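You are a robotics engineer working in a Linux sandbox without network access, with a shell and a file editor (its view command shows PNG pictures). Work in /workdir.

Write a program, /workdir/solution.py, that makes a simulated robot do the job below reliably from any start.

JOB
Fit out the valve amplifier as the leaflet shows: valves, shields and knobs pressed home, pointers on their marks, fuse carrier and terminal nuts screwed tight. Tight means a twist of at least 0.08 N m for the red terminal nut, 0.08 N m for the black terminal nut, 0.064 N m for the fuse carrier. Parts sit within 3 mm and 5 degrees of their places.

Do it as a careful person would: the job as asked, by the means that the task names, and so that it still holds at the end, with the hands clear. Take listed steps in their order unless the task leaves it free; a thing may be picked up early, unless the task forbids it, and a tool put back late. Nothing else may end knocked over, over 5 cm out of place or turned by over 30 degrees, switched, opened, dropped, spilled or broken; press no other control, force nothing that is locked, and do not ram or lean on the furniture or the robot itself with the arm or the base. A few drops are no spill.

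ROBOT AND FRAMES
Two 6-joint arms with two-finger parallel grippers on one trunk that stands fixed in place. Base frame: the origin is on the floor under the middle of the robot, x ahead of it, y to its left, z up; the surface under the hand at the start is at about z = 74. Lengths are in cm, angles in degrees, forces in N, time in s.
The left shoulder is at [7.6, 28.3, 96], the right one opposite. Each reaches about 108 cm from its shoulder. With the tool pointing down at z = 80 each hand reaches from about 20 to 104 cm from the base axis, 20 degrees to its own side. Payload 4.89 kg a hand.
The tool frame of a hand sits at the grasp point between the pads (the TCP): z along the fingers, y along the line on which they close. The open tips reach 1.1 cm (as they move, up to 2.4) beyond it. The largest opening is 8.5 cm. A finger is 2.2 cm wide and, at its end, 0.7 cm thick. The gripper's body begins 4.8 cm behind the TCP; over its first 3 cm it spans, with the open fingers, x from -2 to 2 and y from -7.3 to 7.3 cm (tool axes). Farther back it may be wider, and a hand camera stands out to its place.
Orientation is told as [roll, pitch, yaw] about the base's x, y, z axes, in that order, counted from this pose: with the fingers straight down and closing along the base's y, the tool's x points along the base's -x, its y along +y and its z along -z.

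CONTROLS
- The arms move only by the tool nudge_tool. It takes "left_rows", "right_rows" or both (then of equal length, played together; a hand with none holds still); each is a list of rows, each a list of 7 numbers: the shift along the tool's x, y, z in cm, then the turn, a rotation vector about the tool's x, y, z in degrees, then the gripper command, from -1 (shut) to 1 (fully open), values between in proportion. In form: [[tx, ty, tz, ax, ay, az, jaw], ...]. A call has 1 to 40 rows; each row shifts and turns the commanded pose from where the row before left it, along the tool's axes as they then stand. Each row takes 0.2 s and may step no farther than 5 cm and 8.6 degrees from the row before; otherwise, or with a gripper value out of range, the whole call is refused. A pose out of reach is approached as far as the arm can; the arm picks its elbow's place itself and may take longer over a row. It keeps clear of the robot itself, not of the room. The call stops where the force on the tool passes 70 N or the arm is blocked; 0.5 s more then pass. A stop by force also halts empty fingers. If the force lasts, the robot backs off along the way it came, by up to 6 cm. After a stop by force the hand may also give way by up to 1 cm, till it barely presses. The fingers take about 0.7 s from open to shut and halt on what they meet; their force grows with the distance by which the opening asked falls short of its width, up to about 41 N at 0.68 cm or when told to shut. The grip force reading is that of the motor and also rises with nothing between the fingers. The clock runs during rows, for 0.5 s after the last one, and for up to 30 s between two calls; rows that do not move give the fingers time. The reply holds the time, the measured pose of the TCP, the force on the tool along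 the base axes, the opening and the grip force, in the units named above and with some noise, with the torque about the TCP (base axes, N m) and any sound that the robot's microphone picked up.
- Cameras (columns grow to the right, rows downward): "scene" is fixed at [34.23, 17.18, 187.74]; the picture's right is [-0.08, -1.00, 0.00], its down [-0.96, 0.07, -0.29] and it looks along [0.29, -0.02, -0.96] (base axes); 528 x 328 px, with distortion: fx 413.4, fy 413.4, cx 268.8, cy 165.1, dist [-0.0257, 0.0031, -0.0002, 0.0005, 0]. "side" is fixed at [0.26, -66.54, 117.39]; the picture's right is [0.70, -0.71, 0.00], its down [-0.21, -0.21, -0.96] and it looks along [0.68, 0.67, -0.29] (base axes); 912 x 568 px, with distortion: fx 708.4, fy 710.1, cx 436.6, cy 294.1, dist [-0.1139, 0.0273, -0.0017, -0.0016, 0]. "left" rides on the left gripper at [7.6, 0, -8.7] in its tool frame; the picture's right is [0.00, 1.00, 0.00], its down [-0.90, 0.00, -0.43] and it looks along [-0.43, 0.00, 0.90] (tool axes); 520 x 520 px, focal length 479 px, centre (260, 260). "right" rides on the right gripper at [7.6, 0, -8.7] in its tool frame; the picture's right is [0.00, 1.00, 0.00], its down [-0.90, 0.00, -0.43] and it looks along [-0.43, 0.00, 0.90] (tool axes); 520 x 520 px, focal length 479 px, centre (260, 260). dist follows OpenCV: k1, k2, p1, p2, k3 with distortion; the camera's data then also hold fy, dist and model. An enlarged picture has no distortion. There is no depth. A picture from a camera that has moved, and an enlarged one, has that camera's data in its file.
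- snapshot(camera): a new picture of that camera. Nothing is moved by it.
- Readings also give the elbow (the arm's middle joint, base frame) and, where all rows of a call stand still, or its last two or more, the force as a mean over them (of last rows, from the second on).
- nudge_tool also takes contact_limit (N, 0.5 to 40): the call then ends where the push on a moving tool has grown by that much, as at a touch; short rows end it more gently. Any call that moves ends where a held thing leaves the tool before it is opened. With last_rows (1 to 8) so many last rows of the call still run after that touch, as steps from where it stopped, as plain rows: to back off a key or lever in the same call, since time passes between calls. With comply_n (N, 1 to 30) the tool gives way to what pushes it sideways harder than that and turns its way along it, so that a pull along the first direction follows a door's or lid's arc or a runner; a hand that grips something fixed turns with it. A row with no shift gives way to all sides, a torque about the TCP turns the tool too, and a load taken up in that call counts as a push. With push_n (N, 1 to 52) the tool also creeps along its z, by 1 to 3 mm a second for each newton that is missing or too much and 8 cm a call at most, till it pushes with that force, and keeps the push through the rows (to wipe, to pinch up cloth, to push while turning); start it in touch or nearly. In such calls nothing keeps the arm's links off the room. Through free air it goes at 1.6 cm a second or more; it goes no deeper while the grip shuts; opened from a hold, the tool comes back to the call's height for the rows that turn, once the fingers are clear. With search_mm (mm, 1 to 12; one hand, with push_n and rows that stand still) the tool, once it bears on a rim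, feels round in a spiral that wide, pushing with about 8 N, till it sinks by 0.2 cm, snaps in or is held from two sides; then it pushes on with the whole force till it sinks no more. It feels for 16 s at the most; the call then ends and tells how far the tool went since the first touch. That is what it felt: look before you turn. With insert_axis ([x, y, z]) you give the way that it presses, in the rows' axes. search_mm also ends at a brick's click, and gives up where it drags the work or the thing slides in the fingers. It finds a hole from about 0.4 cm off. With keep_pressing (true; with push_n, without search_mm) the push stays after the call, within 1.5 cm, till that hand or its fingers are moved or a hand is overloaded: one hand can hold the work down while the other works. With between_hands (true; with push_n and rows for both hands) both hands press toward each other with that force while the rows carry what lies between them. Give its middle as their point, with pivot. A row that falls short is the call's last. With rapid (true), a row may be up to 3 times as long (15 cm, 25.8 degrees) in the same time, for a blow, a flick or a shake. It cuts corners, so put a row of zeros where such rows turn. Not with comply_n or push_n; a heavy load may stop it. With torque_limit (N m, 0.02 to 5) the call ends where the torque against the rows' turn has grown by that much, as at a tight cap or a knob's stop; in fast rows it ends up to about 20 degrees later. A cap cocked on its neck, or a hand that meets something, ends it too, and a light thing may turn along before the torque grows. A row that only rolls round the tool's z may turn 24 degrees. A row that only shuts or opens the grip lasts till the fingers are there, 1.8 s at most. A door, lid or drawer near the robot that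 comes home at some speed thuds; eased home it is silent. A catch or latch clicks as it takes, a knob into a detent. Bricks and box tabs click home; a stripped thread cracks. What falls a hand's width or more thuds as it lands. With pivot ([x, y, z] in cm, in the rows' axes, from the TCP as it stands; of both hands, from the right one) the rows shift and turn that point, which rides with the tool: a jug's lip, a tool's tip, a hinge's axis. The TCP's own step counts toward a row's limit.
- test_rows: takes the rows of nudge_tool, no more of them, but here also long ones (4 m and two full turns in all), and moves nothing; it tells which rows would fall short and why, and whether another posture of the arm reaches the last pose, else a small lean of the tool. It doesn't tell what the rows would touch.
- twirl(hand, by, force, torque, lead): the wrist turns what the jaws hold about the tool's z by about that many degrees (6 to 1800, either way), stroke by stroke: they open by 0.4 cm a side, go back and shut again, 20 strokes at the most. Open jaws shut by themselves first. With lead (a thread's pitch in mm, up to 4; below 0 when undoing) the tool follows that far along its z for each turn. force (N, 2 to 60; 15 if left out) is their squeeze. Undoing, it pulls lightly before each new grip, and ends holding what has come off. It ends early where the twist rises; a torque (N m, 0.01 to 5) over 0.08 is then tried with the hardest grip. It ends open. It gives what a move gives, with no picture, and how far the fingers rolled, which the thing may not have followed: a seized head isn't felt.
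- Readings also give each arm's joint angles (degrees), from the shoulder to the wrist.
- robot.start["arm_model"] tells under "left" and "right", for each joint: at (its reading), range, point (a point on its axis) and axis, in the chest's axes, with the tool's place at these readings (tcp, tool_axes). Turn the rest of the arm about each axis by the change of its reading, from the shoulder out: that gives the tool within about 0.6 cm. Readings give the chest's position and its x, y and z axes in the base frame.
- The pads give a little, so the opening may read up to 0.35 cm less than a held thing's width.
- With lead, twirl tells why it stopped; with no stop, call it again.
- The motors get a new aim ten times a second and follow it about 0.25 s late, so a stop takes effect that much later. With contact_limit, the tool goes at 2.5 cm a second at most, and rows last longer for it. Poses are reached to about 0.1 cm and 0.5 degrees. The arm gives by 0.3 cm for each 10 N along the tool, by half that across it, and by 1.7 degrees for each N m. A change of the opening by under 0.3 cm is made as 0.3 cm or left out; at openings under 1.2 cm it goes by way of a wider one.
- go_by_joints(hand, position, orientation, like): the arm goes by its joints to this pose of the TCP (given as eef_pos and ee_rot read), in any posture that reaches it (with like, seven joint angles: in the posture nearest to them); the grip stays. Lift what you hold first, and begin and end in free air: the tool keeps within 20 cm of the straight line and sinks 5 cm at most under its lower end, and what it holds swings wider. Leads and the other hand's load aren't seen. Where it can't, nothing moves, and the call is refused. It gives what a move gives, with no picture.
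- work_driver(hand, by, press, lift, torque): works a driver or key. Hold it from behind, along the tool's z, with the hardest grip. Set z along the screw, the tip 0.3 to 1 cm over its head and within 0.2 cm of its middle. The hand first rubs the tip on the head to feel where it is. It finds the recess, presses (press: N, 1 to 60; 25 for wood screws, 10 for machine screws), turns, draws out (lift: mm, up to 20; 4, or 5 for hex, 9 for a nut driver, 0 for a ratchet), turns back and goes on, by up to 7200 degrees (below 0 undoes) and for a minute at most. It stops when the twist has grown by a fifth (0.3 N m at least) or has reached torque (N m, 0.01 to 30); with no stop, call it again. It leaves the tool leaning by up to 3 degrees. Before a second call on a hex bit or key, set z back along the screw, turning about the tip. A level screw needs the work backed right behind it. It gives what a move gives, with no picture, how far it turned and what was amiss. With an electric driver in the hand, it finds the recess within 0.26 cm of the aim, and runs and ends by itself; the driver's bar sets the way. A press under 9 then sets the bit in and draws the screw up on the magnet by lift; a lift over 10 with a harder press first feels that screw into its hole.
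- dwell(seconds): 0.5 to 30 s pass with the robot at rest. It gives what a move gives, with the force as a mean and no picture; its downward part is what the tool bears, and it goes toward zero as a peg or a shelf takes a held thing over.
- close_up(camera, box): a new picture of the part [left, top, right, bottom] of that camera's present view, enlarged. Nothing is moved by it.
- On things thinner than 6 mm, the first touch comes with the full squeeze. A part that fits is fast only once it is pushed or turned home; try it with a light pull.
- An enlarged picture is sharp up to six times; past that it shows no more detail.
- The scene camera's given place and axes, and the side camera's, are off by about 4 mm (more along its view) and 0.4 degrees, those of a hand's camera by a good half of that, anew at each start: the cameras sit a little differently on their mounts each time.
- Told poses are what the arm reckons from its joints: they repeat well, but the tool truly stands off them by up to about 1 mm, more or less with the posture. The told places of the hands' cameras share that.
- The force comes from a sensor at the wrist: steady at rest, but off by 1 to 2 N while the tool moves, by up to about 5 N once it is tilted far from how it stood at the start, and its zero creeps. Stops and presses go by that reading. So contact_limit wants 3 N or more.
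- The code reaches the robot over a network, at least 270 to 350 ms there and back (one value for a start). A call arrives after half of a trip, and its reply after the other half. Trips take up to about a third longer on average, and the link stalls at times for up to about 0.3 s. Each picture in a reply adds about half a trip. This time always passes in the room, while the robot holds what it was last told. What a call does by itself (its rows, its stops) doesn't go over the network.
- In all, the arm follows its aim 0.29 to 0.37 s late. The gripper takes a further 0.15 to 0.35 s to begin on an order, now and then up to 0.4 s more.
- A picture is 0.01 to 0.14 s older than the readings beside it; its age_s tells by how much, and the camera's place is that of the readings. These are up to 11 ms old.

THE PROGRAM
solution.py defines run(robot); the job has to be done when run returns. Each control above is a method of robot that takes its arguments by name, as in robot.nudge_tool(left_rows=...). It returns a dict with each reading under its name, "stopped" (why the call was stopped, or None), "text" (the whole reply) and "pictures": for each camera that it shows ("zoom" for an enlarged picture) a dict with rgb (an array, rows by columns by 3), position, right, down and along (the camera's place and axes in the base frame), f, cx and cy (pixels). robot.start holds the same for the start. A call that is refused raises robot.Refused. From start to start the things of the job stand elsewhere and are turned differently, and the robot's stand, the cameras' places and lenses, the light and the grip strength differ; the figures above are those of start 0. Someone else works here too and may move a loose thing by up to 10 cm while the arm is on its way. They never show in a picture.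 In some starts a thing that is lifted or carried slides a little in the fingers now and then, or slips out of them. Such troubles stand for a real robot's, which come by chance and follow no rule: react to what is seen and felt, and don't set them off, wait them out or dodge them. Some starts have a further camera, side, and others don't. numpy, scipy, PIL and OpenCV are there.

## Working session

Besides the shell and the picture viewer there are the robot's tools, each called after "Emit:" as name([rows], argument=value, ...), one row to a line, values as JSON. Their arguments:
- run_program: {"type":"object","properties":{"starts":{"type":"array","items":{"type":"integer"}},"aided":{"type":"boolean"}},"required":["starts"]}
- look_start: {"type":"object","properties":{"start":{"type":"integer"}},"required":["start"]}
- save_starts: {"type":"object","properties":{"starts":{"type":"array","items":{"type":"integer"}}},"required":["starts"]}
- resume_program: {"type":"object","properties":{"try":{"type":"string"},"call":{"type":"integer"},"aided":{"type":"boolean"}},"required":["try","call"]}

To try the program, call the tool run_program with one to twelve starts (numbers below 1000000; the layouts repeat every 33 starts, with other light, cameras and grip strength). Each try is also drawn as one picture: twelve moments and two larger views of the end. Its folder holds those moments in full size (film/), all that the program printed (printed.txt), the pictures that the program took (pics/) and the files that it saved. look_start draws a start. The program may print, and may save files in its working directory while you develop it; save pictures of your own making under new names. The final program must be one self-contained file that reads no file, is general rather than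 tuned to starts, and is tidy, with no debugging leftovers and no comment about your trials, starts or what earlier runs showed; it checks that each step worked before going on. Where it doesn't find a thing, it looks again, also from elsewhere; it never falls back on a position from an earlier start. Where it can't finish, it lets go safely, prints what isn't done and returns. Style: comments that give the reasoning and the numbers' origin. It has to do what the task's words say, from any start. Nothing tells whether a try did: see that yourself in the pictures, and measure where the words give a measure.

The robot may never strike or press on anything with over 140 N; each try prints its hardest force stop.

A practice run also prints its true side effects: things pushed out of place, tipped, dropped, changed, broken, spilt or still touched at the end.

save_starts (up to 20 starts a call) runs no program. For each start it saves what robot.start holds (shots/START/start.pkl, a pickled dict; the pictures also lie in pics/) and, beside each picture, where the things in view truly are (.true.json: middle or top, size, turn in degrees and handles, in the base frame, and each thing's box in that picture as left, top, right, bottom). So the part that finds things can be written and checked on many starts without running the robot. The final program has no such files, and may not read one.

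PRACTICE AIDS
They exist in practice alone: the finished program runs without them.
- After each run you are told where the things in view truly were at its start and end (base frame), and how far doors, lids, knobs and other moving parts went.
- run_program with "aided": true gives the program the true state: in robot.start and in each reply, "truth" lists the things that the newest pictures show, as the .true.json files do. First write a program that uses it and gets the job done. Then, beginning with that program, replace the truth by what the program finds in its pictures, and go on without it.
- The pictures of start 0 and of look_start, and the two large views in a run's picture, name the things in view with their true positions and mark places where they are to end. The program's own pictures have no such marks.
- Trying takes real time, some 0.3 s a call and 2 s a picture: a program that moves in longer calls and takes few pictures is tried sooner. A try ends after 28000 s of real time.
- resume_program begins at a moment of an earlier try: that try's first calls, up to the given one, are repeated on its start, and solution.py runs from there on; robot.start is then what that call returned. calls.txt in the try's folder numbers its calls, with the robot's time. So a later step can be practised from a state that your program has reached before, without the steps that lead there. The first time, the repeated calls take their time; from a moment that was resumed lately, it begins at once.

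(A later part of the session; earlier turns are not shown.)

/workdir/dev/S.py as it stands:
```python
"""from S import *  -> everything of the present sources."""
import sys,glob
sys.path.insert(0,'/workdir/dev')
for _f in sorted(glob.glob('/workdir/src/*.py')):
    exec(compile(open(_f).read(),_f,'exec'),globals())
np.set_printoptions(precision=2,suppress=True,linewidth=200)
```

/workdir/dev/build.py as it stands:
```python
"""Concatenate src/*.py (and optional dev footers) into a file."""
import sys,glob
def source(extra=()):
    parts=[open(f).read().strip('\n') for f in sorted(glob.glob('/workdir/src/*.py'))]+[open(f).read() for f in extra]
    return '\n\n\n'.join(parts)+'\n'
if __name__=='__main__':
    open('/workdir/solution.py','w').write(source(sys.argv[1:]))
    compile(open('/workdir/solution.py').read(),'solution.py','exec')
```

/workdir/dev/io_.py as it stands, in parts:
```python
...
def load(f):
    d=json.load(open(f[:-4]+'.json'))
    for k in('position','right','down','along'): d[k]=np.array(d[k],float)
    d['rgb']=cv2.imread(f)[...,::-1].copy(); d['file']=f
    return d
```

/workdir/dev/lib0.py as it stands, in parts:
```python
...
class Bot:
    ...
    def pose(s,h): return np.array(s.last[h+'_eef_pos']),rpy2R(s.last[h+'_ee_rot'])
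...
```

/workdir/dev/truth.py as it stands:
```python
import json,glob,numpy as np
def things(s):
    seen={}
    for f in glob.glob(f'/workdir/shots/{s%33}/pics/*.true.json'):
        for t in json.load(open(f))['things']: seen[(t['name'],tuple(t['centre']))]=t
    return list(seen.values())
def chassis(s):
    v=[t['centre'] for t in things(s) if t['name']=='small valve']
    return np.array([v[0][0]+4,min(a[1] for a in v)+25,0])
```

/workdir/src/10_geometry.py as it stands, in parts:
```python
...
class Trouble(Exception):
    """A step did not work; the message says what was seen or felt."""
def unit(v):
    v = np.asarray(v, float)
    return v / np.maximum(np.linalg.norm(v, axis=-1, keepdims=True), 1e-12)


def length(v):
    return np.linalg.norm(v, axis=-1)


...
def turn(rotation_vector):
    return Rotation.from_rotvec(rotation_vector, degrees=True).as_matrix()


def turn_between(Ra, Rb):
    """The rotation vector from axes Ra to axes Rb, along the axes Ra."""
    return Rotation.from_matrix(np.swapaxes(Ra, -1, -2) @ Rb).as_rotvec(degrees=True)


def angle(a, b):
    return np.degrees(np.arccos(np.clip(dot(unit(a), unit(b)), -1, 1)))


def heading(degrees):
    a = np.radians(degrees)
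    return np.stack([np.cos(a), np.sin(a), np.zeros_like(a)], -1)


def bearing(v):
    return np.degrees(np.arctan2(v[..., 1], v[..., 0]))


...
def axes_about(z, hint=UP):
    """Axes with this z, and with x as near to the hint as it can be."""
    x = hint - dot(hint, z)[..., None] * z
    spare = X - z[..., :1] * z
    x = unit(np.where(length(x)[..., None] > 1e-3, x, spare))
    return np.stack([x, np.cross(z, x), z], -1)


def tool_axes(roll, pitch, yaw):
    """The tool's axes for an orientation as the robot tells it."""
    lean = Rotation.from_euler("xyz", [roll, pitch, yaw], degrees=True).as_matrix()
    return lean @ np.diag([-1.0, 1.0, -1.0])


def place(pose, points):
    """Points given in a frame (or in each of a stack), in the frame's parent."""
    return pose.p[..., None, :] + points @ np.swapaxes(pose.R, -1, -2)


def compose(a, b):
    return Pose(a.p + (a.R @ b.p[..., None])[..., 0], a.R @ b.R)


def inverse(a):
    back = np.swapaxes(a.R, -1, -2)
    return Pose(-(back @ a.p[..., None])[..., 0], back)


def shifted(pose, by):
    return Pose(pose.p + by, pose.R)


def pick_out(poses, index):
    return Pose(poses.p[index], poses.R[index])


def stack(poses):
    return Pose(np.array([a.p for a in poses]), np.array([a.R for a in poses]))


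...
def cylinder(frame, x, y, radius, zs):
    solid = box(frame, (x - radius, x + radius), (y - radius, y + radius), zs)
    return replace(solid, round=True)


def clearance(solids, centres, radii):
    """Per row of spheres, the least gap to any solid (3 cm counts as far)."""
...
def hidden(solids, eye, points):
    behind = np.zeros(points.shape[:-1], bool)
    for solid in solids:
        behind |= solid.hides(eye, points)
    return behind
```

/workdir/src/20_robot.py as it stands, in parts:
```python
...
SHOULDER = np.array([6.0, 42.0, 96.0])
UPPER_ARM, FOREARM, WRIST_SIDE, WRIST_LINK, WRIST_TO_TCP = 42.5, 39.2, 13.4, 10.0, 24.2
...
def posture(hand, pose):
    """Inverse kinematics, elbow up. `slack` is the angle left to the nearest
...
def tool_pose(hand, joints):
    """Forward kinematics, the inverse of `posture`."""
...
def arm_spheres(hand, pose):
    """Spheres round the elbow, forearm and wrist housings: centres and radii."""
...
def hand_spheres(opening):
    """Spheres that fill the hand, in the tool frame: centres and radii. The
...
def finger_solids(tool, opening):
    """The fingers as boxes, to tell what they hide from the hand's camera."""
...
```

View /workdir/view/a.png

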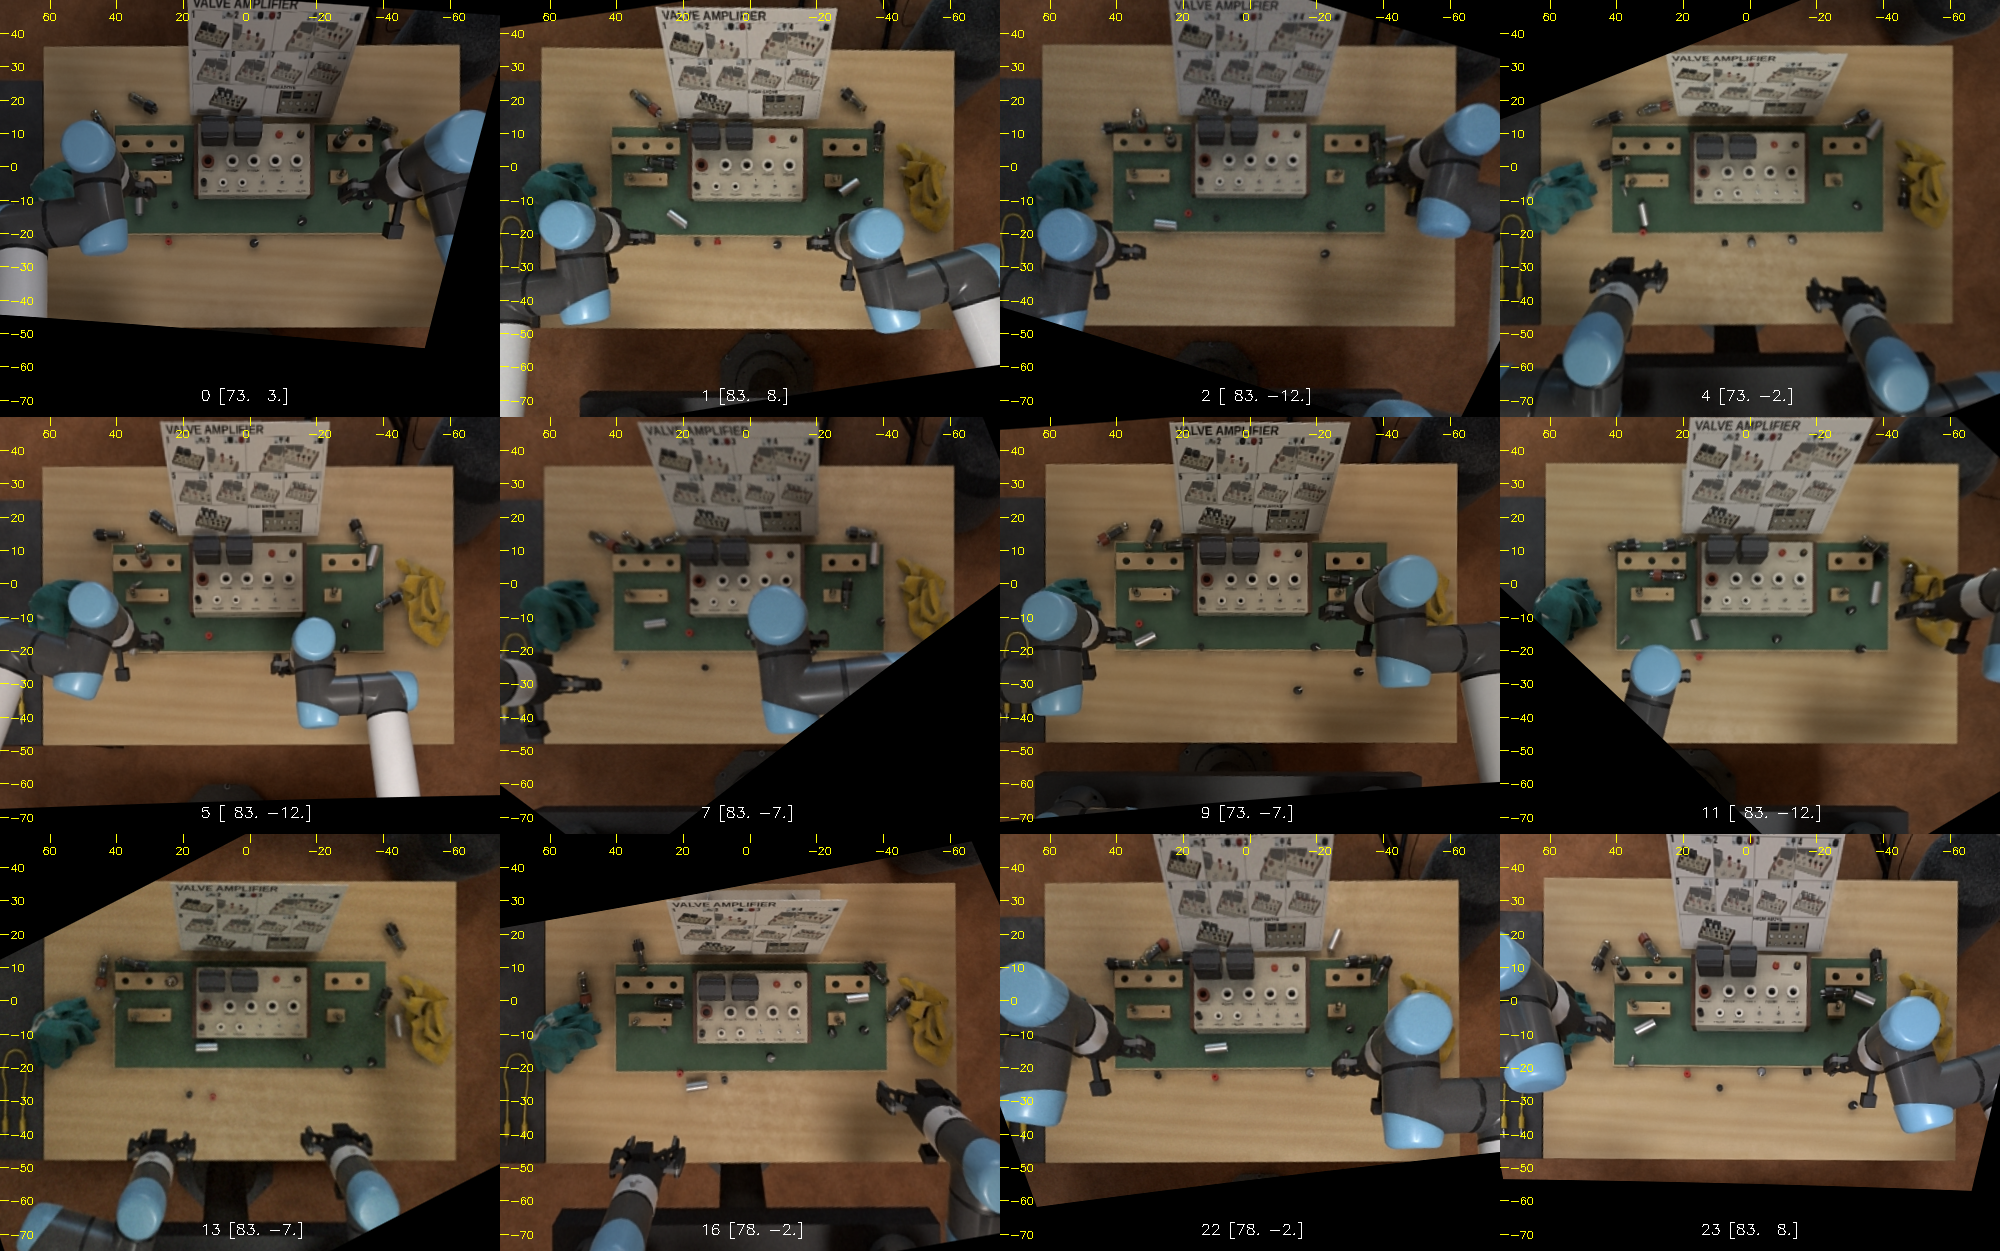

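```bash
cd /workdir; cat >> src/20_robot.py <<'EOF'


def rod(start, end, radius):
    frame = Pose(start, axes_about(unit(end - start)))
    return cylinder(frame, 0, 0, radius, (0, length(end - start)))


def arm_solids(hand, pose, opening):
    """One arm and its hand, as obstacles to the other arm and to its view."""
    a = posture(hand, pose)
    forearm_end = a.wrist_1 + WRIST_SIDE * a.across
    z = pose.R[:, 2]
    return [rod(SHOULDER * [1, SIDE[hand], 1], a.elbow, 9.0),
            rod(a.elbow - 7 * unit(forearm_end - a.elbow), forearm_end, 6.5),
            rod(forearm_end + 5 * a.across, a.wrist_1 - 5 * a.across, 5.5),
            rod(a.wrist_1 - 6 * a.link, a.wrist_2 + 5 * a.link, 5.0),
            rod(a.wrist_2 - 6 * z, pose.p - 9.5 * z, 4.5),
            box(pose, (-2, 2), (-7, 7), (-9.5, -4.8)),
            box(pose, (2, 10), (-2.2, 2.2), (-12.5, -8))] + finger_solids(pose, opening)
EOF
cat > src/30_shapes.py <<'EOF'
# ----------------------------------------------------------------------------
# What the things look like
# ----------------------------------------------------------------------------

# All parts and their seats are bodies of revolution, described along s, the
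# height above their foot. The sizes are measured in enlarged pictures.
Section = namedtuple("Section", "s0 s1 r0 r1 material")


class Shape:
    """A stack of sections, and the circles (s, r) that show as edges on it."""

    def __init__(self, name, sections, circles):
        self.name = name
        self.sections = [Section(*a) for a in sections]
        self.length = self.sections[-1].s1
        self.radius = max(max(a.r0, a.r1) for a in self.sections)
        # Edge samples, about 0.45 cm apart: s, r, and the angle round the axis
        # (circles) or the slope and the side (flanks).
        self.circle_points = np.array([
            (s, r, a) for s, r in circles
            for a in np.linspace(-np.pi, np.pi, 4 * max(3, round(3.5 * r)), endpoint=False)])
        self.flank_points = np.array([
            (s0 + k * (s1 - s0), r0 + k * (r1 - r0), (r1 - r0) / (s1 - s0), side)
            for s0, s1, r0, r1, material in self.sections if material != "pins"
            for k in middles(max(2, round((s1 - s0) / 0.45))) for side in (-1, 1)])

    def radius_at(self, s):
        for s0, s1, r0, r1, _ in self.sections:
            if s <= s1:
                break
        return r0 + (r1 - r0) * np.clip((s - s0) / (s1 - s0), 0, 1)

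    def edges(self, foot, axis, eye):
        """Points on the edges as seen from the eye, their tangents, and which
        of them the shape does not hide itself. Takes stacks of feet and axes."""
        frame = Pose(foot, axes_about(axis, eye - foot))
        away = np.maximum(dot(eye - foot, frame.R[..., 0]), 1e-3)[..., None]
        above = dot(eye - foot, axis)[..., None]

        s, r, a = self.circle_points.T
        circles = (r * np.cos(a), r * np.sin(a), s, -np.sin(a), np.cos(a), 0, True)
        # A flank is where the surface's tangent plane passes through the eye.
        s, r, slope, side = self.flank_points.T
        grazing = (r + slope * (above - s)) / away
        cos = np.clip(grazing, -1, 1)
        sin = side * np.sqrt(1 - cos * cos)
        flanks = (r * cos, r * sin, s, slope * cos, slope * sin, 1, np.abs(grazing) < 1)
        size = foot.shape[:-1] + (len(self.circle_points),)
        x, y, z, tx, ty, tz, seen = (
            np.concatenate([np.broadcast_to(a, size), np.broadcast_to(b, cos.shape)], -1)
            for a, b in zip(circles, flanks))

        dx, dz = away - x, above - z
        dz = np.where(np.abs(dz) < 1e-6, 1e-6, dz)
        for s0, s1, r0, r1, material in self.sections:
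            if material not in ("glass", "pins"):
                a, b = (s0 + 0.01 - z) / dz, (s1 - 0.01 - z) / dz
                enter, leave = np.maximum(np.minimum(a, b), 0), np.maximum(a, b)
                t = np.clip((y * y - x * dx) / (dx * dx + y * y), enter, leave)
                inside = np.hypot(x + t * dx, y - t * y) < min(r0, r1) - 0.01
                seen = seen & ~(inside & (leave > enter))
        back = np.swapaxes(frame.R, -1, -2)
        return place(frame, np.stack([x, y, z], -1)), np.stack([tx, ty, tz], -1) @ back, seen


def middles(count):
    return (np.arange(count) + 0.5) / count


POWER_SOCKET = Shape("socket", [(0, 1.37, 1.72, 1.72, "white")], [(1.37, 1.72), (1.37, 0.99)])
SMALL_SOCKET = Shape("socket", [(0, 1.08, 1.17, 1.17, "white")], [(1.08, 1.17), (1.08, 0.58)])
FUSE_HOLDER = Shape("holder", [(0, 2.35, 0.89, 0.89, "dark")], [(0, 0.89), (2.35, 0.89), (2.35, 0.32)])
POST = Shape("post", [(0, 0.8, 0.95, 0.95, "dark"), (0.8, 2.4, 0.27, 0.27, "steel")],
             [(0, 0.95), (0.8, 0.95), (2.4, 0.27)])
SHAFT = Shape("shaft", [(0, 0.4, 0.55, 0.55, "steel"), (0.4, 1.5, 0.3, 0.3, "steel"),
                        (1.5, 1.8, 0.3, 0.1, "steel")], [(1.8, 0.1)])
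EOF
cat > src/40_bench.py <<'EOF'
# ----------------------------------------------------------------------------
# The bench
# ----------------------------------------------------------------------------

# The table, the board with its racks and the chassis keep their places towards
# each other. They are given in the bench frame: its origin is on the table under
# the middle of the chassis, and x runs from the front of the chassis to its rear.
# The sizes are measured in the hand cameras' pictures.
TABLE_HEIGHT = 74.0
MAT, DECK = 0.8, 5.8
TABLE = ((-48, 36), (-61.5, 61.5), (-5, 0))
BOARD = ((-20.5, 12.5), (-41, 41), (0, MAT))
GREEN_MAT = ((-20, 12), (-40.5, 40.5), (0, MAT))
RACKS = [((3.5, 8.5), (20, 40), (MAT, 2.2)), ((3.5, 8.5), (-35, -22), (MAT, 2.2)),
         ((-5.8, -2.2), (23.5, 36), (MAT, 3.0)), ((-5.8, -2.2), (-27.5, -22.5), (MAT, 3.0))]
CHASSIS = ((-10.1, 10.1), (-17, 17), (MAT, DECK))
TRANSFORMERS = [((3.3, 9.3), (-1.4, 6), (DECK, 12.2)), ((3.3, 9.3), (7.5, 15), (DECK, 12.2))]

# The seats on the chassis: what each is and where it stands.
Seat = namedtuple("Seat", "name shape x y")
RED_POST = Seat("red post", POST, 6.75, -7.1)
BLACK_POST = Seat("black post", POST, 6.75, -13.1)
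HOLDER = Seat("fuse holder", FUSE_HOLDER, -6.77, 14.14)
SHAFTS = [Seat(name + " shaft", SHAFT, -6.6, y)
          for name, y in (("volume", -13.1), ("treble", -7.8), ("bass", -2.4))]
PREAMPS = [Seat(name + " preamp socket", SMALL_SOCKET, -6.78, y)
           for name, y in (("left", 8.73), ("right", 3.34))]
RECTIFIER_SOCKET = Seat("rectifier socket", POWER_SOCKET, -0.8, 12.92)
POWERS = [Seat(f"power socket {k + 1}", POWER_SOCKET, -0.8, y)
          for k, y in enumerate((6.12, 0.12, -5.88, -11.88))]
SEATS = [RED_POST, BLACK_POST, HOLDER, RECTIFIER_SOCKET] + SHAFTS + PREAMPS + POWERS

# The leaflet is a card tent behind the chassis, whose place varies. Its frame is
# at the middle of the front foot; the printed face leans back.
LEAFLET_HALF_WIDTH, LEAFLET_SLANT, LEAFLET_LEAN = 20.8, 30.5, 27.0

# The robot's shoulder beam and column, in the base frame.
TRUNK = box(Pose(np.zeros(3), np.eye(3)), (-20, 14), (-50, 50), (0, 100))


def within(xy, extent, margin=0.0):
    (x0, x1), (y0, y1), _ = extent
    x, y = xy[..., 0], xy[..., 1]
    return (x > x0 - margin) & (x < x1 + margin) & (y > y0 - margin) & (y < y1 + margin)


def ground_height(xy):
    """The height of what a thing would rest on, in the bench frame."""
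    height = np.zeros(xy.shape[:-1])
    for extent in [BOARD, *RACKS, CHASSIS, *TRANSFORMERS]:
        height = np.where(within(xy, extent), extent[2][1], height)
    return height


def level_frame(x, y, z, yaw):
    p = np.stack(np.broadcast_arrays(x, y, z), -1).astype(float)
    return Pose(p, turn(np.asarray(yaw, float)[..., None] * UP))


def leaflet_face(frame):
    """The frame of the printed face: z runs up along it."""
    return Pose(frame.p, frame.R @ turn(LEAFLET_LEAN * Y))


class Bench:
    """Where the fixed things stand, and what is known of the loose ones."""

    def __init__(self, frame):
        self.frame = frame
        self.leaflet = None
        self.cloths = []
        self.parts = []

    def at(self, x, y, z):
        return self.frame.p + np.stack(np.broadcast_arrays(x, y, z), -1) @ self.frame.R.T

    def local(self, points):
        return (points - self.frame.p) @ self.frame.R

    def foot_of(self, seat):
        return self.at(seat.x, seat.y, DECK)

    def furniture(self):
        solids = [box(self.frame, *extent)
                  for extent in [TABLE, BOARD, *RACKS, CHASSIS, *TRANSFORMERS]]
        if self.leaflet is None:
            # Not measured yet: allow for wherever it may stand behind the chassis.
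            face = leaflet_face(Pose(self.at(12.5, 0, 0), self.frame.R))
            half_width = LEAFLET_HALF_WIDTH + 8
        else:
            face, half_width = leaflet_face(self.leaflet), LEAFLET_HALF_WIDTH + 0.3
        return solids + [box(face, (-0.3, 14), (-half_width, half_width), (-1, LEAFLET_SLANT + 0.5))]

    def obstacles(self, but=()):
        """Everything solid on the bench, but for some seats and parts."""
        solids = self.furniture() + [TRUNK]
        for seat in SEATS:
            if seat not in but:
                solids += [cylinder(self.frame, seat.x, seat.y, a.r0, (DECK + a.s0, DECK + a.s1))
                           for a in seat.shape.sections]
        for part in self.parts:
            if part not in but:
                solids += part.solids()
        return solids
EOF
cat > src/50_views.py <<'EOF'
# ----------------------------------------------------------------------------
# Pictures
# ----------------------------------------------------------------------------

RANDOM = np.random.default_rng(0)
IDENTITY = Pose(np.zeros(3), np.eye(3))


class View:
    """A picture and its camera. Colours are kept as logarithms, so that light,
    shade and the camera's colour cast only add to them."""

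    def __init__(self, picture, source, blockers=(), mount=IDENTITY):
        self.source, self.blockers = source, list(blockers)
        self.f = picture["f"]
        self.centre = np.array([picture["cx"], picture["cy"]]) - 0.5
        rgb = np.asarray(picture["rgb"], np.float32)
        if "dist" in picture:
            lens = np.array([[self.f, 0, self.centre[0]], [0, picture["fy"], self.centre[1]], [0, 0, 1]])
            ideal = lens.copy()
            ideal[1, 1] = self.f
            rgb = cv2.undistort(rgb, lens, np.array(picture["dist"], float), None, ideal)
        self.size = np.array(rgb.shape[1::-1])
        # The offset keeps the grain of near-black pixels from counting as contrast.
        self.colour = np.log(cv2.GaussianBlur(rgb, (0, 0), 0.9) + 10)
        axes = np.array([picture["right"], picture["down"], picture["along"]], float).T
        self.told = Pose(np.array(picture["position"], float), Rotation.from_matrix(axes).as_matrix())
        self.camera = compose(self.told, mount)

    def project(self, points):
        """Pixels, and depths along the camera's axis."""
        q = (points - self.camera.p) @ self.camera.R
        depth = np.maximum(q[..., 2], 0.1)
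        return self.centre + q[..., :2] * (self.f / depth)[..., None], depth

    def frames(self, pixels, margin=2):
        return (np.abs(pixels - (self.size - 1) / 2) < (self.size - 1) / 2 - margin).all(-1)

    def shows(self, points, solids=()):
        return (self.frames(self.project(points)[0])
                & ~hidden(self.blockers + list(solids), self.camera.p, points))

    def across(self, pixels, tangents):
        """The unit normals, in the picture, of edges with these tangents."""
        t = tangents @ self.camera.R
        along = t[..., :2] - (pixels - self.centre) * (t[..., 2:] / self.f)
        return unit(np.stack([along[..., 1], -along[..., 0]], -1))


def sample(image, pixels):
    """The image at these pixels, interpolated."""
    count, width = pixels[..., 0].size, 1024
    flat = np.zeros((count + width - count % width, 2), np.float32)
    flat[:count] = pixels.reshape(-1, 2)
    values = cv2.remap(image, flat.reshape(-1, width, 2), None, cv2.INTER_LINEAR,
                       borderMode=cv2.BORDER_REPLICATE)
    return values.reshape(len(flat), -1)[:count].reshape(pixels.shape[:-1] + image.shape[2:])


def climb(score, guesses, spread, rounds=6, tries=40):
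    """Improves each guess by random steps that shrink; gives guesses and scores."""
    rows = np.arange(len(guesses))
    for k in range(rounds):
        steps = RANDOM.standard_normal((len(guesses), tries, guesses.shape[1]))
        steps[:, 0] = 0
        trials = guesses[:, None] + steps * np.array(spread) * 0.7 ** k
        scores = score(trials.reshape(-1, guesses.shape[1])).reshape(-1, tries)
        guesses, best = trials[rows, scores.argmax(1)], scores.max(1)
    return guesses, best


def grid(*ranges):
    return np.array(list(itertools.product(*ranges)), float)


Edges = namedtuple("Edges", "points normals offsets strengths pixel")


def find_edges(view, points, tangents, reach):
    """Looks up to `reach` cm to either side of each expected edge for the real
    one. Gives for each the direction in which it looked, how far along that the
    edge lies, its contrast (0 where there is none) and the size of a pixel."""
    pixels, depth = view.project(points)
    normals = view.across(pixels, tangents)
    pixel = depth / view.f
    span = max(reach / np.median(pixel), 2.5)
    steps = np.arange(-np.ceil(span) - 2, np.ceil(span) + 2.1)
    line = pixels[:, None] + steps[:, None] * normals[:, None]
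    # Two lines side by side: their mean has less grain, and their difference
    # tells an edge that runs the wrong way.
    aside = 1.2 * np.stack([normals[:, 1], -normals[:, 0]], -1)[:, None]
    one, other = sample(view.colour, line + aside), sample(view.colour, line - aside)
    both = one + other
    contrast = length(both[:, 2:] - both[:, :-2]) / 4
    askew = length(one - other)[:, 1:-1] / 2.4
    before, here, after = contrast[:, :-2], contrast[:, 1:-1], contrast[:, 2:]
    is_edge = (here > before) & (here >= after) & (askew[:, 1:-1] < 0.7 * here)
    steps = steps[2:-2]
    merit = is_edge * np.sqrt(here) * np.exp(-0.7 * (steps / span) ** 2)
    best = np.arange(len(points)), merit.argmax(1)
    before, here, after = before[best], here[best], after[best]
    offsets = steps[best[1]] + 0.5 * (after - before) / np.maximum(2 * here - before - after, 1e-6)
    found = is_edge[best] & view.frames(pixels, 4)
    ahead = -dot(normals, pixels - view.centre)[:, None] / view.f
    return Edges(points, np.hstack([normals, ahead]) @ view.camera.R.T,
                 np.where(found, offsets * pixel, 0), np.where(found, here, 0), pixel)


def slopes(edges, about):
    """How each edge moves with a shift (cm) and a turn (radians) about a point."""
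    return np.hstack([edges.normals, np.cross(edges.points - about, edges.normals)])


def moved(pose, twist, about):
    R = turn(np.degrees(twist[3:]))
    return Pose(about + R @ (pose.p - about) + twist[:3], R @ pose.R)


def robust_step(jacobian, edges, tolerance, drift, leeway):
    """The change of the unknowns that brings the model's edges onto the found
    ones. Edges that stay more than `tolerance` off hardly count. The unknowns
    have drifted so far from what was expected, and have this much leeway."""
    offsets, strengths, pixel = (np.concatenate([e[k] for e in edges]) for k in (2, 3, 4))
    # A clear edge is good to about a pixel, since neighbouring samples err alike.
    trust = (strengths / (strengths + 0.03)) ** 2 / (pixel ** 2 + 0.02 ** 2)
    prior = 1 / np.asarray(leeway, float) ** 2
    step = np.zeros(len(prior))
    for scale in (2.0, 1.4, 1.0, 1.0):
        left = (offsets - jacobian @ step) / (scale * np.maximum(tolerance, pixel))
        weighted = jacobian.T * (trust / (1 + left ** 2) ** 2)
        step = np.linalg.solve(weighted @ jacobian + np.diag(prior), weighted @ offsets - prior * drift)
    return step
EOF
cat > src/60_finding.py <<'EOF'
# ----------------------------------------------------------------------------
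# Finding the bench
# ----------------------------------------------------------------------------

def find_board(views):
    """The bench frame to about a centimetre, from the green mat's outline: the
    mat is green but for the chassis and racks, and the table round it is not.
    Gives the frame and a score from 0 to 1."""
    xy = grid(np.arange(-25, 18, 2.1), np.arange(-46, 47, 2.7))
    marks = np.column_stack([xy, ground_height(xy)])
    green = within(xy, GREEN_MAT) & (marks[:, 2] == MAT)
    weights = np.where(green, 1 / green.sum(), -1 / (~green).sum())
    greenness = []
    for view in views:
        r, g, b = np.moveaxis(view.colour, -1, 0)
        greenness.append(np.clip((np.minimum(g - r, g - b) + 0.03) / 0.12, 0, 1))

    def score(guesses):
        x, y, yaw = guesses.T
        points = place(level_frame(x, y, TABLE_HEIGHT, yaw), marks)
        seen = []
        for view, image in zip(views, greenness):
            pixels = view.project(points)[0]
            seen.append(sample(image, pixels) * view.frames(pixels))
        return np.max(seen, 0) @ weights

    guesses = grid(np.arange(50, 106, 5), np.arange(-40, 41, 5), np.arange(-36, 37, 12))
    guesses = guesses[np.argsort(-score(guesses))[:6]]
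    guesses, scores = climb(score, guesses, (2.5, 2.5, 5), rounds=9)
    x, y, yaw = guesses[scores.argmax()]
    return level_frame(x, y, TABLE_HEIGHT, yaw), scores.max()
EOF
cat > dev/t3.py <<'EOF'
from S import *
from truth import *
import pickle,time
for s in range(33):
    st=pickle.load(open(f'shots/{s}/start.pkl','rb')); t=time.time()
    f,sc=find_board([View(st['pictures']['scene'],'scene')])
    print(s,(f.p-chassis(s))[:2],round(bearing(f.R[:,0]),1),round(sc,2),round(time.time()-t,2))
EOF
python dev/t3.py
```

```text
0 [ 0.02 -0.45] 0.0 0.73 0.27
1 [-0.92  0.48] -0.7 0.75 0.18
2 [0.13 0.13] -0.0 0.81 0.18
3 [ 0.37 -1.03] -1.0 0.69 0.18
4 [0.97 0.29] 0.0 0.86 0.18
5 [-0.65  0.21] -0.1 0.67 0.17
6 [ 0.35 -0.56] 0.1 0.79 0.18
7 [-0.48  0.91] 0.4 0.66 0.18
8 [-1.14 -1.12] 0.1 0.73 0.19
9 [ 0.15 -0.78] 0.5 0.69 0.18
10 [-0.18 -0.62] 0.8 0.76 0.19
11 [-0.16 -1.05] -0.1 0.8 0.19
12 [-0.33 -1.46] 0.9 0.63 0.23
13 [ 0.52 -0.59] -0.1 0.85 0.18
14 [-0.53 -0.77] 0.1 0.66 0.19
15 [-1.74 -0.59] 1.1 0.61 0.18
16 [-0.6  -0.85] -0.4 0.79 0.18
17 [0.8  0.26] 0.9 0.74 0.2
18 [-0.85  0.54] 0.1 0.7 0.19
19 [-0.45  0.55] 0.3 0.75 0.18
20 [ 0.39 -0.96] -0.3 0.78 0.19
21 [ 0.86 -0.97] 1.3 0.59 0.19
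22 [-0.31 -0.34] 0.7 0.71 0.19
23 [ 0.53 -0.26] 0.1 0.75 0.19
24 [-0.58 -0.56] -0.7 0.79 0.2
25 [-0.49 -0.93] -0.3 0.59 0.19
26 [0.23 0.8 ] -0.6 0.64 0.19
27 [-0.98 -1.05] 0.4 0.75 0.19
28 [ 0.56 -0.15] -0.4 0.82 0.2
29 [ 0.01 -1.05] 0.0 0.76 0.19
30 [-1.36  0.97] 0.0 0.66 0.19
31 [-0.16 -0.61] 0.4 0.63 0.19
32 [ 0.16 -1.75] 1.3 0.63 0.19
```

```bash
cd /workdir; cat > src/70_arms.py <<'EOF'
# ----------------------------------------------------------------------------
# Moving the arms
# ----------------------------------------------------------------------------

# Per row: a little under the 5 cm and 8.6 degrees that nudge_tool allows.
FREE_STEP, CARRY_STEP, NEAR_STEP, TURN_STEP = 4.7, 3.5, 2.0, 8.2
MAX_ROWS = 40
# Room kept on the way. The arm cuts corners and lags, by up to a centimetre.
TRAVEL_ROOM = 1.6

# Directions from which a camera may look at a place: up to 66 degrees off the vertical.
LOOKOUTS = np.array([UP] + [
    np.cos(np.radians(lean)) * UP + np.sin(np.radians(lean)) * heading(a)
    for lean in (11, 22, 33, 44, 55, 66) for a in middles(min(lean // 2 + 1, 20)) * 360])


def line(start, end):
    """The straight path between two poses, as a function of 0..1."""
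    about = turn_between(start.R, end.R)
    return lambda t: Pose(start.p + t[:, None] * (end.p - start.p), start.R @ turn(t[:, None] * about))


def joint_path(hand, poses):
    """The path through these poses that is straight in the joints, so that it
    stays within reach and within the joints' ranges."""
    joints = posture(hand, stack(poses)).joints
    way = np.append(0, np.cumsum(length(np.diff(joints, axis=0) * [1, 1, 1, 0.4, 0.4, 0.2]) + 1e-6))
    return lambda t: tool_pose(hand, np.stack([np.interp(t * way[-1], way, q) for q in joints.T], -1))


def paced(path, step):
    """Poses along a path, a row apart, with a gentle start and end."""
    t = np.linspace(0, 1, 301)
    poses = path(t)
    effort = np.maximum(length(np.diff(poses.p, axis=0)) / step,
                        length(turn_between(poses.R[:-1], poses.R[1:])) / TURN_STEP)
    effort = np.append(0, np.cumsum(effort + 1e-9))
    for count in itertools.count(1):
        pace = np.minimum(1, 0.4 * np.minimum(np.arange(count) + 1, count - np.arange(count)))
        if pace.sum() >= effort[-1]:
            return path(np.interp(np.cumsum(pace) * effort[-1] / pace.sum(), effort, t))


class Link:
    """The robot's controls and its newest readings."""

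    def __init__(self, robot):
        self.robot, self.reading = robot, robot.start

    def call(self, control, **arguments):
        try:
            reply = getattr(self.robot, control)(**arguments)
        except self.robot.Refused as refusal:
            raise Trouble(f"{control} was refused: {refusal}") from None
        if "left_eef_pos" in reply:
            self.reading = reply
        return reply


class Arm:
    def __init__(self, hand, link, bench):
        self.hand, self.link, self.bench = hand, link, bench
        self.other = None
        self.asked_opening = FULL_OPENING
        self.held = None
        self.mount = IDENTITY  # how the camera sits against its told place

    def read(self, name):
        return np.array(self.link.reading[f"{self.hand}_{name}"], float)

    @property
    def pose(self):
        return Pose(self.read("eef_pos"), tool_axes(*self.read("ee_rot")))

    @property
    def opening(self):
        return float(np.clip(self.read("grip_width"), 0, FULL_OPENING))

    def solids(self):
        return arm_solids(self.hand, self.pose, self.opening)

    def obstacles(self, but=()):
        return self.bench.obstacles(but) + self.other.solids()

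    def room(self, poses, obstacles, opening=None, load=None):
        """For each pose, the least gap between the obstacles and the arm, the
        hand and what it carries (spheres in the tool frame); -1 if out of reach."""
        centres, radii = hand_spheres(self.opening if opening is None else opening)
        if load is not None:
            centres, radii = np.vstack([centres, load[0]]), np.append(radii, load[1])
        arm_centres, arm_radii = arm_spheres(self.hand, poses)
        gap = clearance(obstacles, np.concatenate([place(poses, centres), arm_centres], -2),
                        np.append(radii, arm_radii))
        return np.where(posture(self.hand, poses).slack > -3, gap, -1)

    def rows(self, poses):
        """Rows from the present pose through these."""
        here = self.pose
        p, R = np.vstack([here.p, poses.p]), np.concatenate([here.R[None], poses.R])
        shifts = (np.diff(p, axis=0)[:, None] @ R[:-1])[:, 0]
        return [self.row(*step) for step in zip(shifts, turn_between(R[:-1], R[1:]))]

    def row(self, shift=(0, 0, 0), about=(0, 0, 0)):
        jaw = np.clip(2 * self.asked_opening / FULL_OPENING - 1, -1, 1)
        return [float(a) for a in (*shift, *about, jaw)]

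    def nudge(self, rows, **options):
        for first in range(0, len(rows), MAX_ROWS):
            reply = self.link.call("nudge_tool", **{self.hand + "_rows": rows[first:first + MAX_ROWS]},
                                   **options)
            if reply["stopped"]:
                break
        return reply

    def follow(self, path, step):
        """Runs along a path through free air, and checks that it got there."""
        poses = paced(path, step)
        reply = self.nudge(self.rows(poses))
        if reply["stopped"]:
            raise Trouble(f"the {self.hand} arm was stopped on its way: {reply['stopped']}")
        if length(self.pose.p - poses.p[-1]) > 1.5:
            raise Trouble(f"the {self.hand} arm fell short of where it was sent")

    def move(self, goal, step=NEAR_STEP):
        self.follow(line(self.pose, goal), step)

    def settle(self, goal):
        """Takes out what is left of a move's error, to a third of a millimetre."""
        for _ in range(3):
            if length(self.pose.p - goal.p) < 0.03 and length(turn_between(self.pose.R, goal.R)) < 0.3:
                return
            self.nudge(self.rows(paced(line(self.pose, goal), NEAR_STEP)) + [self.row()])

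    def grip(self, opening):
        self.asked_opening = opening
        return self.nudge([self.row()])

    def raised(self, pose, height):
        """The pose lifted to this height, and drawn towards the shoulder as far
        as it must be to stay within reach."""
        inward = unit((SHOULDER * [1, SIDE[self.hand], 1] - pose.p) * [1, 1, 0])
        p = pose.p + max(height - pose.p[2], 0) * UP + np.arange(0, 30, 2)[:, None] * inward
        reached = posture(self.hand, Pose(p, np.broadcast_to(pose.R, (len(p), 3, 3)))).slack > -1
        return Pose(p[reached.argmax()], pose.R) if reached.any() else pose

    def route(self, goal):
        """The lowest free path to the goal, or None. A low path is short, and
        what may slip from the fingers on it does not fall far."""
        start, obstacles = self.pose, self.obstacles()
        load = self.held and self.held.spheres()
        ends = self.room(stack([start, goal]), obstacles, load=load) - 0.15
        halfway = pick_out(joint_path(self.hand, [start, goal])(np.array([0.5])), 0)
        for height, inward in ((0, 0), (8, 0), (13, 0), (18, 0), (23, 0), (18, 15), (29, 0),
                               (29, 15), (36, 0), (36, 25), (45, 10)):
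            height += TABLE_HEIGHT
            stops = [start, self.raised(start, height), self.raised(goal, height), goal]
            if inward:
                stops.insert(2, self.raised(shifted(halfway, -inward * X), height))
            path = joint_path(self.hand, stops)
            poses = path(np.linspace(0, 1, 70))
            # Near its ends a path can't have more room than they have.
            wanted = np.minimum.reduce([np.full(70, TRAVEL_ROOM)] + [
                room + 0.2 * length(poses.p - end.p) for room, end in zip(ends, (start, goal))])
            if (self.room(poses, obstacles, load=load) >= wanted).all():
                return path
        return None

    def travel(self, goal):
        path = self.route(goal)
        if path is None and not self.other.held:
            self.other.park()
            path = self.route(goal)
        if path is None:
            raise Trouble(f"there is no free way for the {self.hand} arm")
        self.follow(path, CARRY_STEP if self.held else FREE_STEP)

    def parking_pose(self):
        return Pose(np.array([38, SIDE[self.hand] * 50, TABLE_HEIGHT + 30]), tool_axes(0, 0, 0))

    def park(self):
        if length(self.pose.p - self.parking_pose().p) > 5:
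            path = self.route(self.parking_pose())
            if path is None:
                raise Trouble(f"the {self.hand} arm can't get out of the way")
            self.follow(path, FREE_STEP)

    def lookout(self, target, distance, cost, facing=None):
        """The best free pose from which the camera looks at the target. `cost`
        rates the camera's places; 1 is worth as much as a 120 degree move."""
        rolls = np.arange(0, 360, 30)
        eyes = np.repeat(target + distance * LOOKOUTS, len(rolls), 0)
        axes = axes_about(unit(target - eyes), X) @ turn(np.tile(rolls, len(LOOKOUTS))[:, None] * UP)
        poses = compose(Pose(eyes, axes), inverse(CAMERA))
        there = posture(self.hand, poses)
        way = np.abs(there.joints - posture(self.hand, self.pose).joints).max(-1)
        costs = np.repeat(cost(target + distance * LOOKOUTS), len(rolls)) + way / 120
        if facing is not None:
            costs += angle(axes[..., 1] * [1, 1, 0], facing) / 30
        order = [k for k in np.argsort(costs) if there.slack[k] > 2]
        obstacles = self.obstacles()
        for first in range(0, len(order), 60):
            batch = pick_out(poses, order[first:first + 60])
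            free = self.room(batch, obstacles) > TRAVEL_ROOM + 0.6
            if free.any():
                return pick_out(batch, free.argmax())
        raise Trouble(f"the {self.hand} camera can't get near enough to look")

    def picture(self, target=None, width=None):
        """A view from the hand's camera; with a target, enlarged to this width round it."""
        blockers = finger_solids(self.pose, self.opening) + self.other.solids()
        if target is None:
            picture = self.link.call("snapshot", camera=self.hand)["pictures"][self.hand]
        else:
            whole = self.link.robot.start["pictures"][self.hand]
            camera = compose(compose(self.pose, CAMERA), self.mount)
            x, y, depth = (target - camera.p) @ camera.R
            size = len(whole["rgb"])
            half = np.clip(whole["f"] * width / depth, size / 6, size) / 2
            u, v = np.clip(np.array([x, y]) * whole["f"] / depth + size / 2, half, size - half)
            frame = [int(round(a)) for a in (u - half, v - half, u + half, v + half)]
            picture = self.link.call("close_up", camera=self.hand, box=frame)["pictures"]["zoom"]
        return View(picture, self.hand, blockers, self.mount)
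EOF
cat > dev/log.py <<'EOF'
# ---- development only: log every call ----
import pickle as _pickle, time as _time
np.set_printoptions(precision=2, suppress=True, linewidth=200)
_LOG = []
_call = Link.call
def _logged(self, control, **arguments):
    t0 = _time.time()
    reply = _call(self, control, **arguments)
    slim = {k: v for k, v in reply.items() if k != "pictures"}
    slim["pictures"] = {c: {k: v for k, v in p.items() if k != "rgb"} for c, p in reply.get("pictures", {}).items()}
    _LOG.append((control, arguments, slim, _time.time() - t0, _time.process_time()))
    return reply
Link.call = _logged
def _save():
    _pickle.dump(_LOG, open("log.pkl", "wb"))
EOF
cat > dev/e6.py <<'EOF'
def slant(lean, towards):
    return np.cos(np.radians(lean)) * UP + np.sin(np.radians(lean)) * heading(towards)
SURVEY = [((-27, 13, 0), 42, (0, 0), None),
          ((-3, 5, DECK), 27, (25, 180), 0),
          ((-3, 6, DECK), 25, (15, 200), -100),
          ((-3, 8, DECK), 25, (30, 120), 90),
          ((10, 27, 0), 40, (10, 120), None),
          ((13, 41, 0), 42, (12, 150), None),
          ((-3, 44, 0), 42, (0, 0), None),
          ((-25, 38, 0), 42, (0, 0), None),
          ((-9, 24, 0), 40, (20, 180), None)]
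def run(robot):
    T0 = _time.time()
    link = Link(robot)
    frame, score = find_board([View(robot.start["pictures"]["scene"], "scene")])
    bench = Bench(frame)
    arms = [Arm(h, link, bench) for h in HANDS]
    arms[0].other, arms[1].other = arms[1], arms[0]
    try:
        for arm in arms:
            arm.other.park()
            s = SIDE[arm.hand]
            for (x, y, z), distance, (lean, towards), facing in SURVEY:
                target = bench.at(x, s * y, z); wish = frame.R @ slant(lean, s * towards)
                goal = arm.lookout(target, distance, lambda eyes: angle(eyes - target, wish) / 12,
                                   None if facing is None else heading(s * facing))
                arm.travel(goal)
                print(arm.hand, link.reading["t"], arm.pose.p - goal.p, turn_between(arm.pose.R, goal.R), posture(arm.hand, goal).joints)
                v = arm.picture()
                print("   cam off", compose(inverse(arm.pose), v.told).p - CAMERA.p, turn_between(compose(arm.pose, CAMERA).R, v.told.R))
        arm.park()
        link.call("snapshot", camera="scene")
    except Trouble as t:
        print("TROUBLE", t)
    print("real", _time.time() - T0, "cpu", _time.process_time(), "robot", link.reading["t"])
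    _save()
EOF
cat > dev/fake.py <<'EOF'
"""A kinematic stand-in for the robot (no physics, blank pictures)."""
import pickle, numpy as np
from scipy.spatial.transform import Rotation
class Fake:
    class Refused(Exception): pass
    def __init__(s,start,G):
        s.start=pickle.load(open(f'/workdir/shots/{start}/start.pkl','rb')); s.G=G
        s.r={k:v for k,v in s.start.items() if k!='pictures'}; s.r['pictures']={}
    def nudge_tool(s,**kw):
        G=s.G
        for h in G['HANDS']:
            rows=kw.get(h+'_rows')
            if not rows: continue
            p=np.array(s.r[h+'_eef_pos']); R=G['tool_axes'](*s.r[h+'_ee_rot'])
            assert len(rows)<=40
            for r in rows:
                assert np.linalg.norm(r[:3])<=5 and (np.linalg.norm(r[3:6])<=8.6 or np.linalg.norm(r[3:5])<1e-6),r
                p=p+R@r[:3]; R=R@G['turn'](np.array(r[3:6]))
            s.r=dict(s.r); s.r[h+'_eef_pos']=p; s.r[h+'_ee_rot']=Rotation.from_matrix(R@np.diag([-1,1,-1.])).as_euler('xyz',degrees=True)
            s.r[h+'_grip_width']=(r[6]+1)*4.25; s.r['t']=round(s.r['t']+0.2*len(rows)+0.9,1)
        return s.r
    def snapshot(s,camera):
        G=s.G; pic=dict(s.start['pictures'][camera])
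        if camera in G['HANDS']:
            c=G['compose'](G['Pose'](np.array(s.r[camera+'_eef_pos']),G['tool_axes'](*s.r[camera+'_ee_rot'])),G['CAMERA'])
            pic.update(position=c.p,right=c.R[:,0],down=c.R[:,1],along=c.R[:,2])
        return {'pictures':{camera:pic},'stopped':None}
EOF
cat > dev/t4.py <<'EOF'
import sys,os; sys.path.insert(0,'dev')
from fake import Fake
G={}; exec(compile(open('solution.py').read(),'solution.py','exec'),G); os.chdir('/tmp')
for s in map(int,sys.argv[1:]):
    print('start',s); G['run'](Fake(s,G))
EOF
python dev/build.py dev/log.py dev/e6.py && python dev/t4.py 1 | grep -v "cam off"; python dev/t4.py $(seq 0 32) | grep -E "TROUBLE|real"
```

```text
start 1
left 6.2 [ 0. -0.  0.] [ 0. -0. -0.] [ 17.68  20.46  78.02  79.04 106.86 -39.41]
left 9.1 [ 0. -0.  0.] [-0. -0.  0.] [ 8.5  38.98 64.01 99.59 83.47  8.08]
left 12.8 [ 0. -0.  0.] [ 0. -0. -0.] [ 23.84  48.01  56.83  99.99 122.08 -63.05]
left 19.3 [0. 0. 0.] [-0. -0.  0.] [-15.19  36.19  98.   134.04  32.71  75.38]
left 21.6 [-0. -0.  0.] [ 0. -0. -0.] [-18.51  33.97  73.98 121.66  56.96 104.78]
left 23.5 [-0. -0.  0.] [ 0. -0. -0.] [-27.76  41.37  57.02 105.97  55.25  93.82]
left 25.2 [-0. -0.  0.] [ 0. -0. -0.] [-29.36  28.85  70.79  99.94  64.49  90.7 ]
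left 27.5 [0. 0. 0.] [-0. -0.  0.] [-33.74   7.01  96.12  88.28  69.01  53.49]
left 29.8 [0. 0. 0.] [-0. -0.  0.] [-21.52  10.78 101.55 108.79  61.3   33.85]
right 36.4 [0. 0. 0.] [ 0. -0. -0.] [20.61 33.48 57.48 66.89 81.28 18.74]
right 38.7 [0. 0. 0.] [ 0. -0. -0.] [20.58 50.62 43.75 92.42 82.91 20.24]
right 42.4 [0. 0. 0.] [-0. -0.  0.] [ 36.67  58.39  40.7   95.75 127.5  -48.42]
right 49.1 [-0. -0.  0.] [-0. -0.  0.] [  0.    41.61  95.21 158.89  35.67 102.08]
right 51.4 [-0.  0.  0.] [-0. -0.  0.] [ -5.25  33.78  76.26 131.4   60.98 119.55]
right 53.3 [-0.  0.  0.] [-0. -0.  0.] [-16.16  35.53  68.8  119.51  57.55 107.49]
right 55.0 [-0.  0.  0.] [-0. -0.  0.] [-16.24  23.07  80.98 110.52  65.27 105.18]
right 57.3 [ 0. -0.  0.] [ 0. -0. -0.] [-16.2    1.53 103.93  97.88  65.57  72.16]
right 59.6 [-0. -0.  0.] [ 0. -0. -0.] [  6.88  14.1   97.1  120.61  75.03  63.61]
real 0.5570414066314697 cpu 1.19758815 robot 62.9
real 0.524836540222168 cpu 1.09232443 robot 62.9
real 0.49567341804504395 cpu 1.68049933 robot 62.9
real 0.4760897159576416 cpu 2.260296549 robot 59.9
real 0.5413897037506104 cpu 2.902909229 robot 60.7
real 0.47980809211730957 cpu 3.473452569 robot 60.3
real 0.49196743965148926 cpu 4.064159099 robot 59.1
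real 0.4753386974334717 cpu 4.647732559 robot 59.7
real 0.49454665184020996 cpu 5.234129329 robot 59.9
real 0.5200588703155518 cpu 5.864707329 robot 59.3
real 0.5003395080566406 cpu 6.470199029 robot 60.1
real 0.46985840797424316 cpu 7.035537238 robot 61.7
real 0.5254354476928711 cpu 7.641901908 robot 59.9
real 0.46669793128967285 cpu 8.219697078 robot 59.9
real 0.5067927837371826 cpu 8.806430468 robot 59.5
real 0.46695804595947266 cpu 9.381399358 robot 60.5
real 0.49011731147766113 cpu 9.967734928 robot 60.1
real 0.502593994140625 cpu 10.561620988 robot 61.1
real 0.5419719219207764 cpu 11.213537277 robot 60.5
real 0.4958465099334717 cpu 11.814005767 robot 61.5
real 0.5367586612701416 cpu 12.458822617 robot 60.1
real 0.5080971717834473 cpu 13.085260447 robot 60.3
real 0.5519678592681885 cpu 13.744559117 robot 60.9
real 0.4799675941467285 cpu 14.333559587 robot 59.9
real 0.5185019969940186 cpu 14.945539406 robot 61.1
real 0.5033125877380371 cpu 15.541657596 robot 60.1
real 0.5170834064483643 cpu 16.177758456 robot 60.1
real 0.47231101989746094 cpu 16.763036906 robot 59.7
real 0.4900028705596924 cpu 17.365937286 robot 59.5
real 0.49911046028137207 cpu 17.985772126 robot 61.1
real 0.4797844886779785 cpu 18.585377506 robot 62.7
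real 0.5415117740631104 cpu 19.244503865 robot 59.9
real 0.48728394508361816 cpu 19.838745495 robot 60.3
real 0.5081372261047363 cpu 20.461586895 robot 59.9
```

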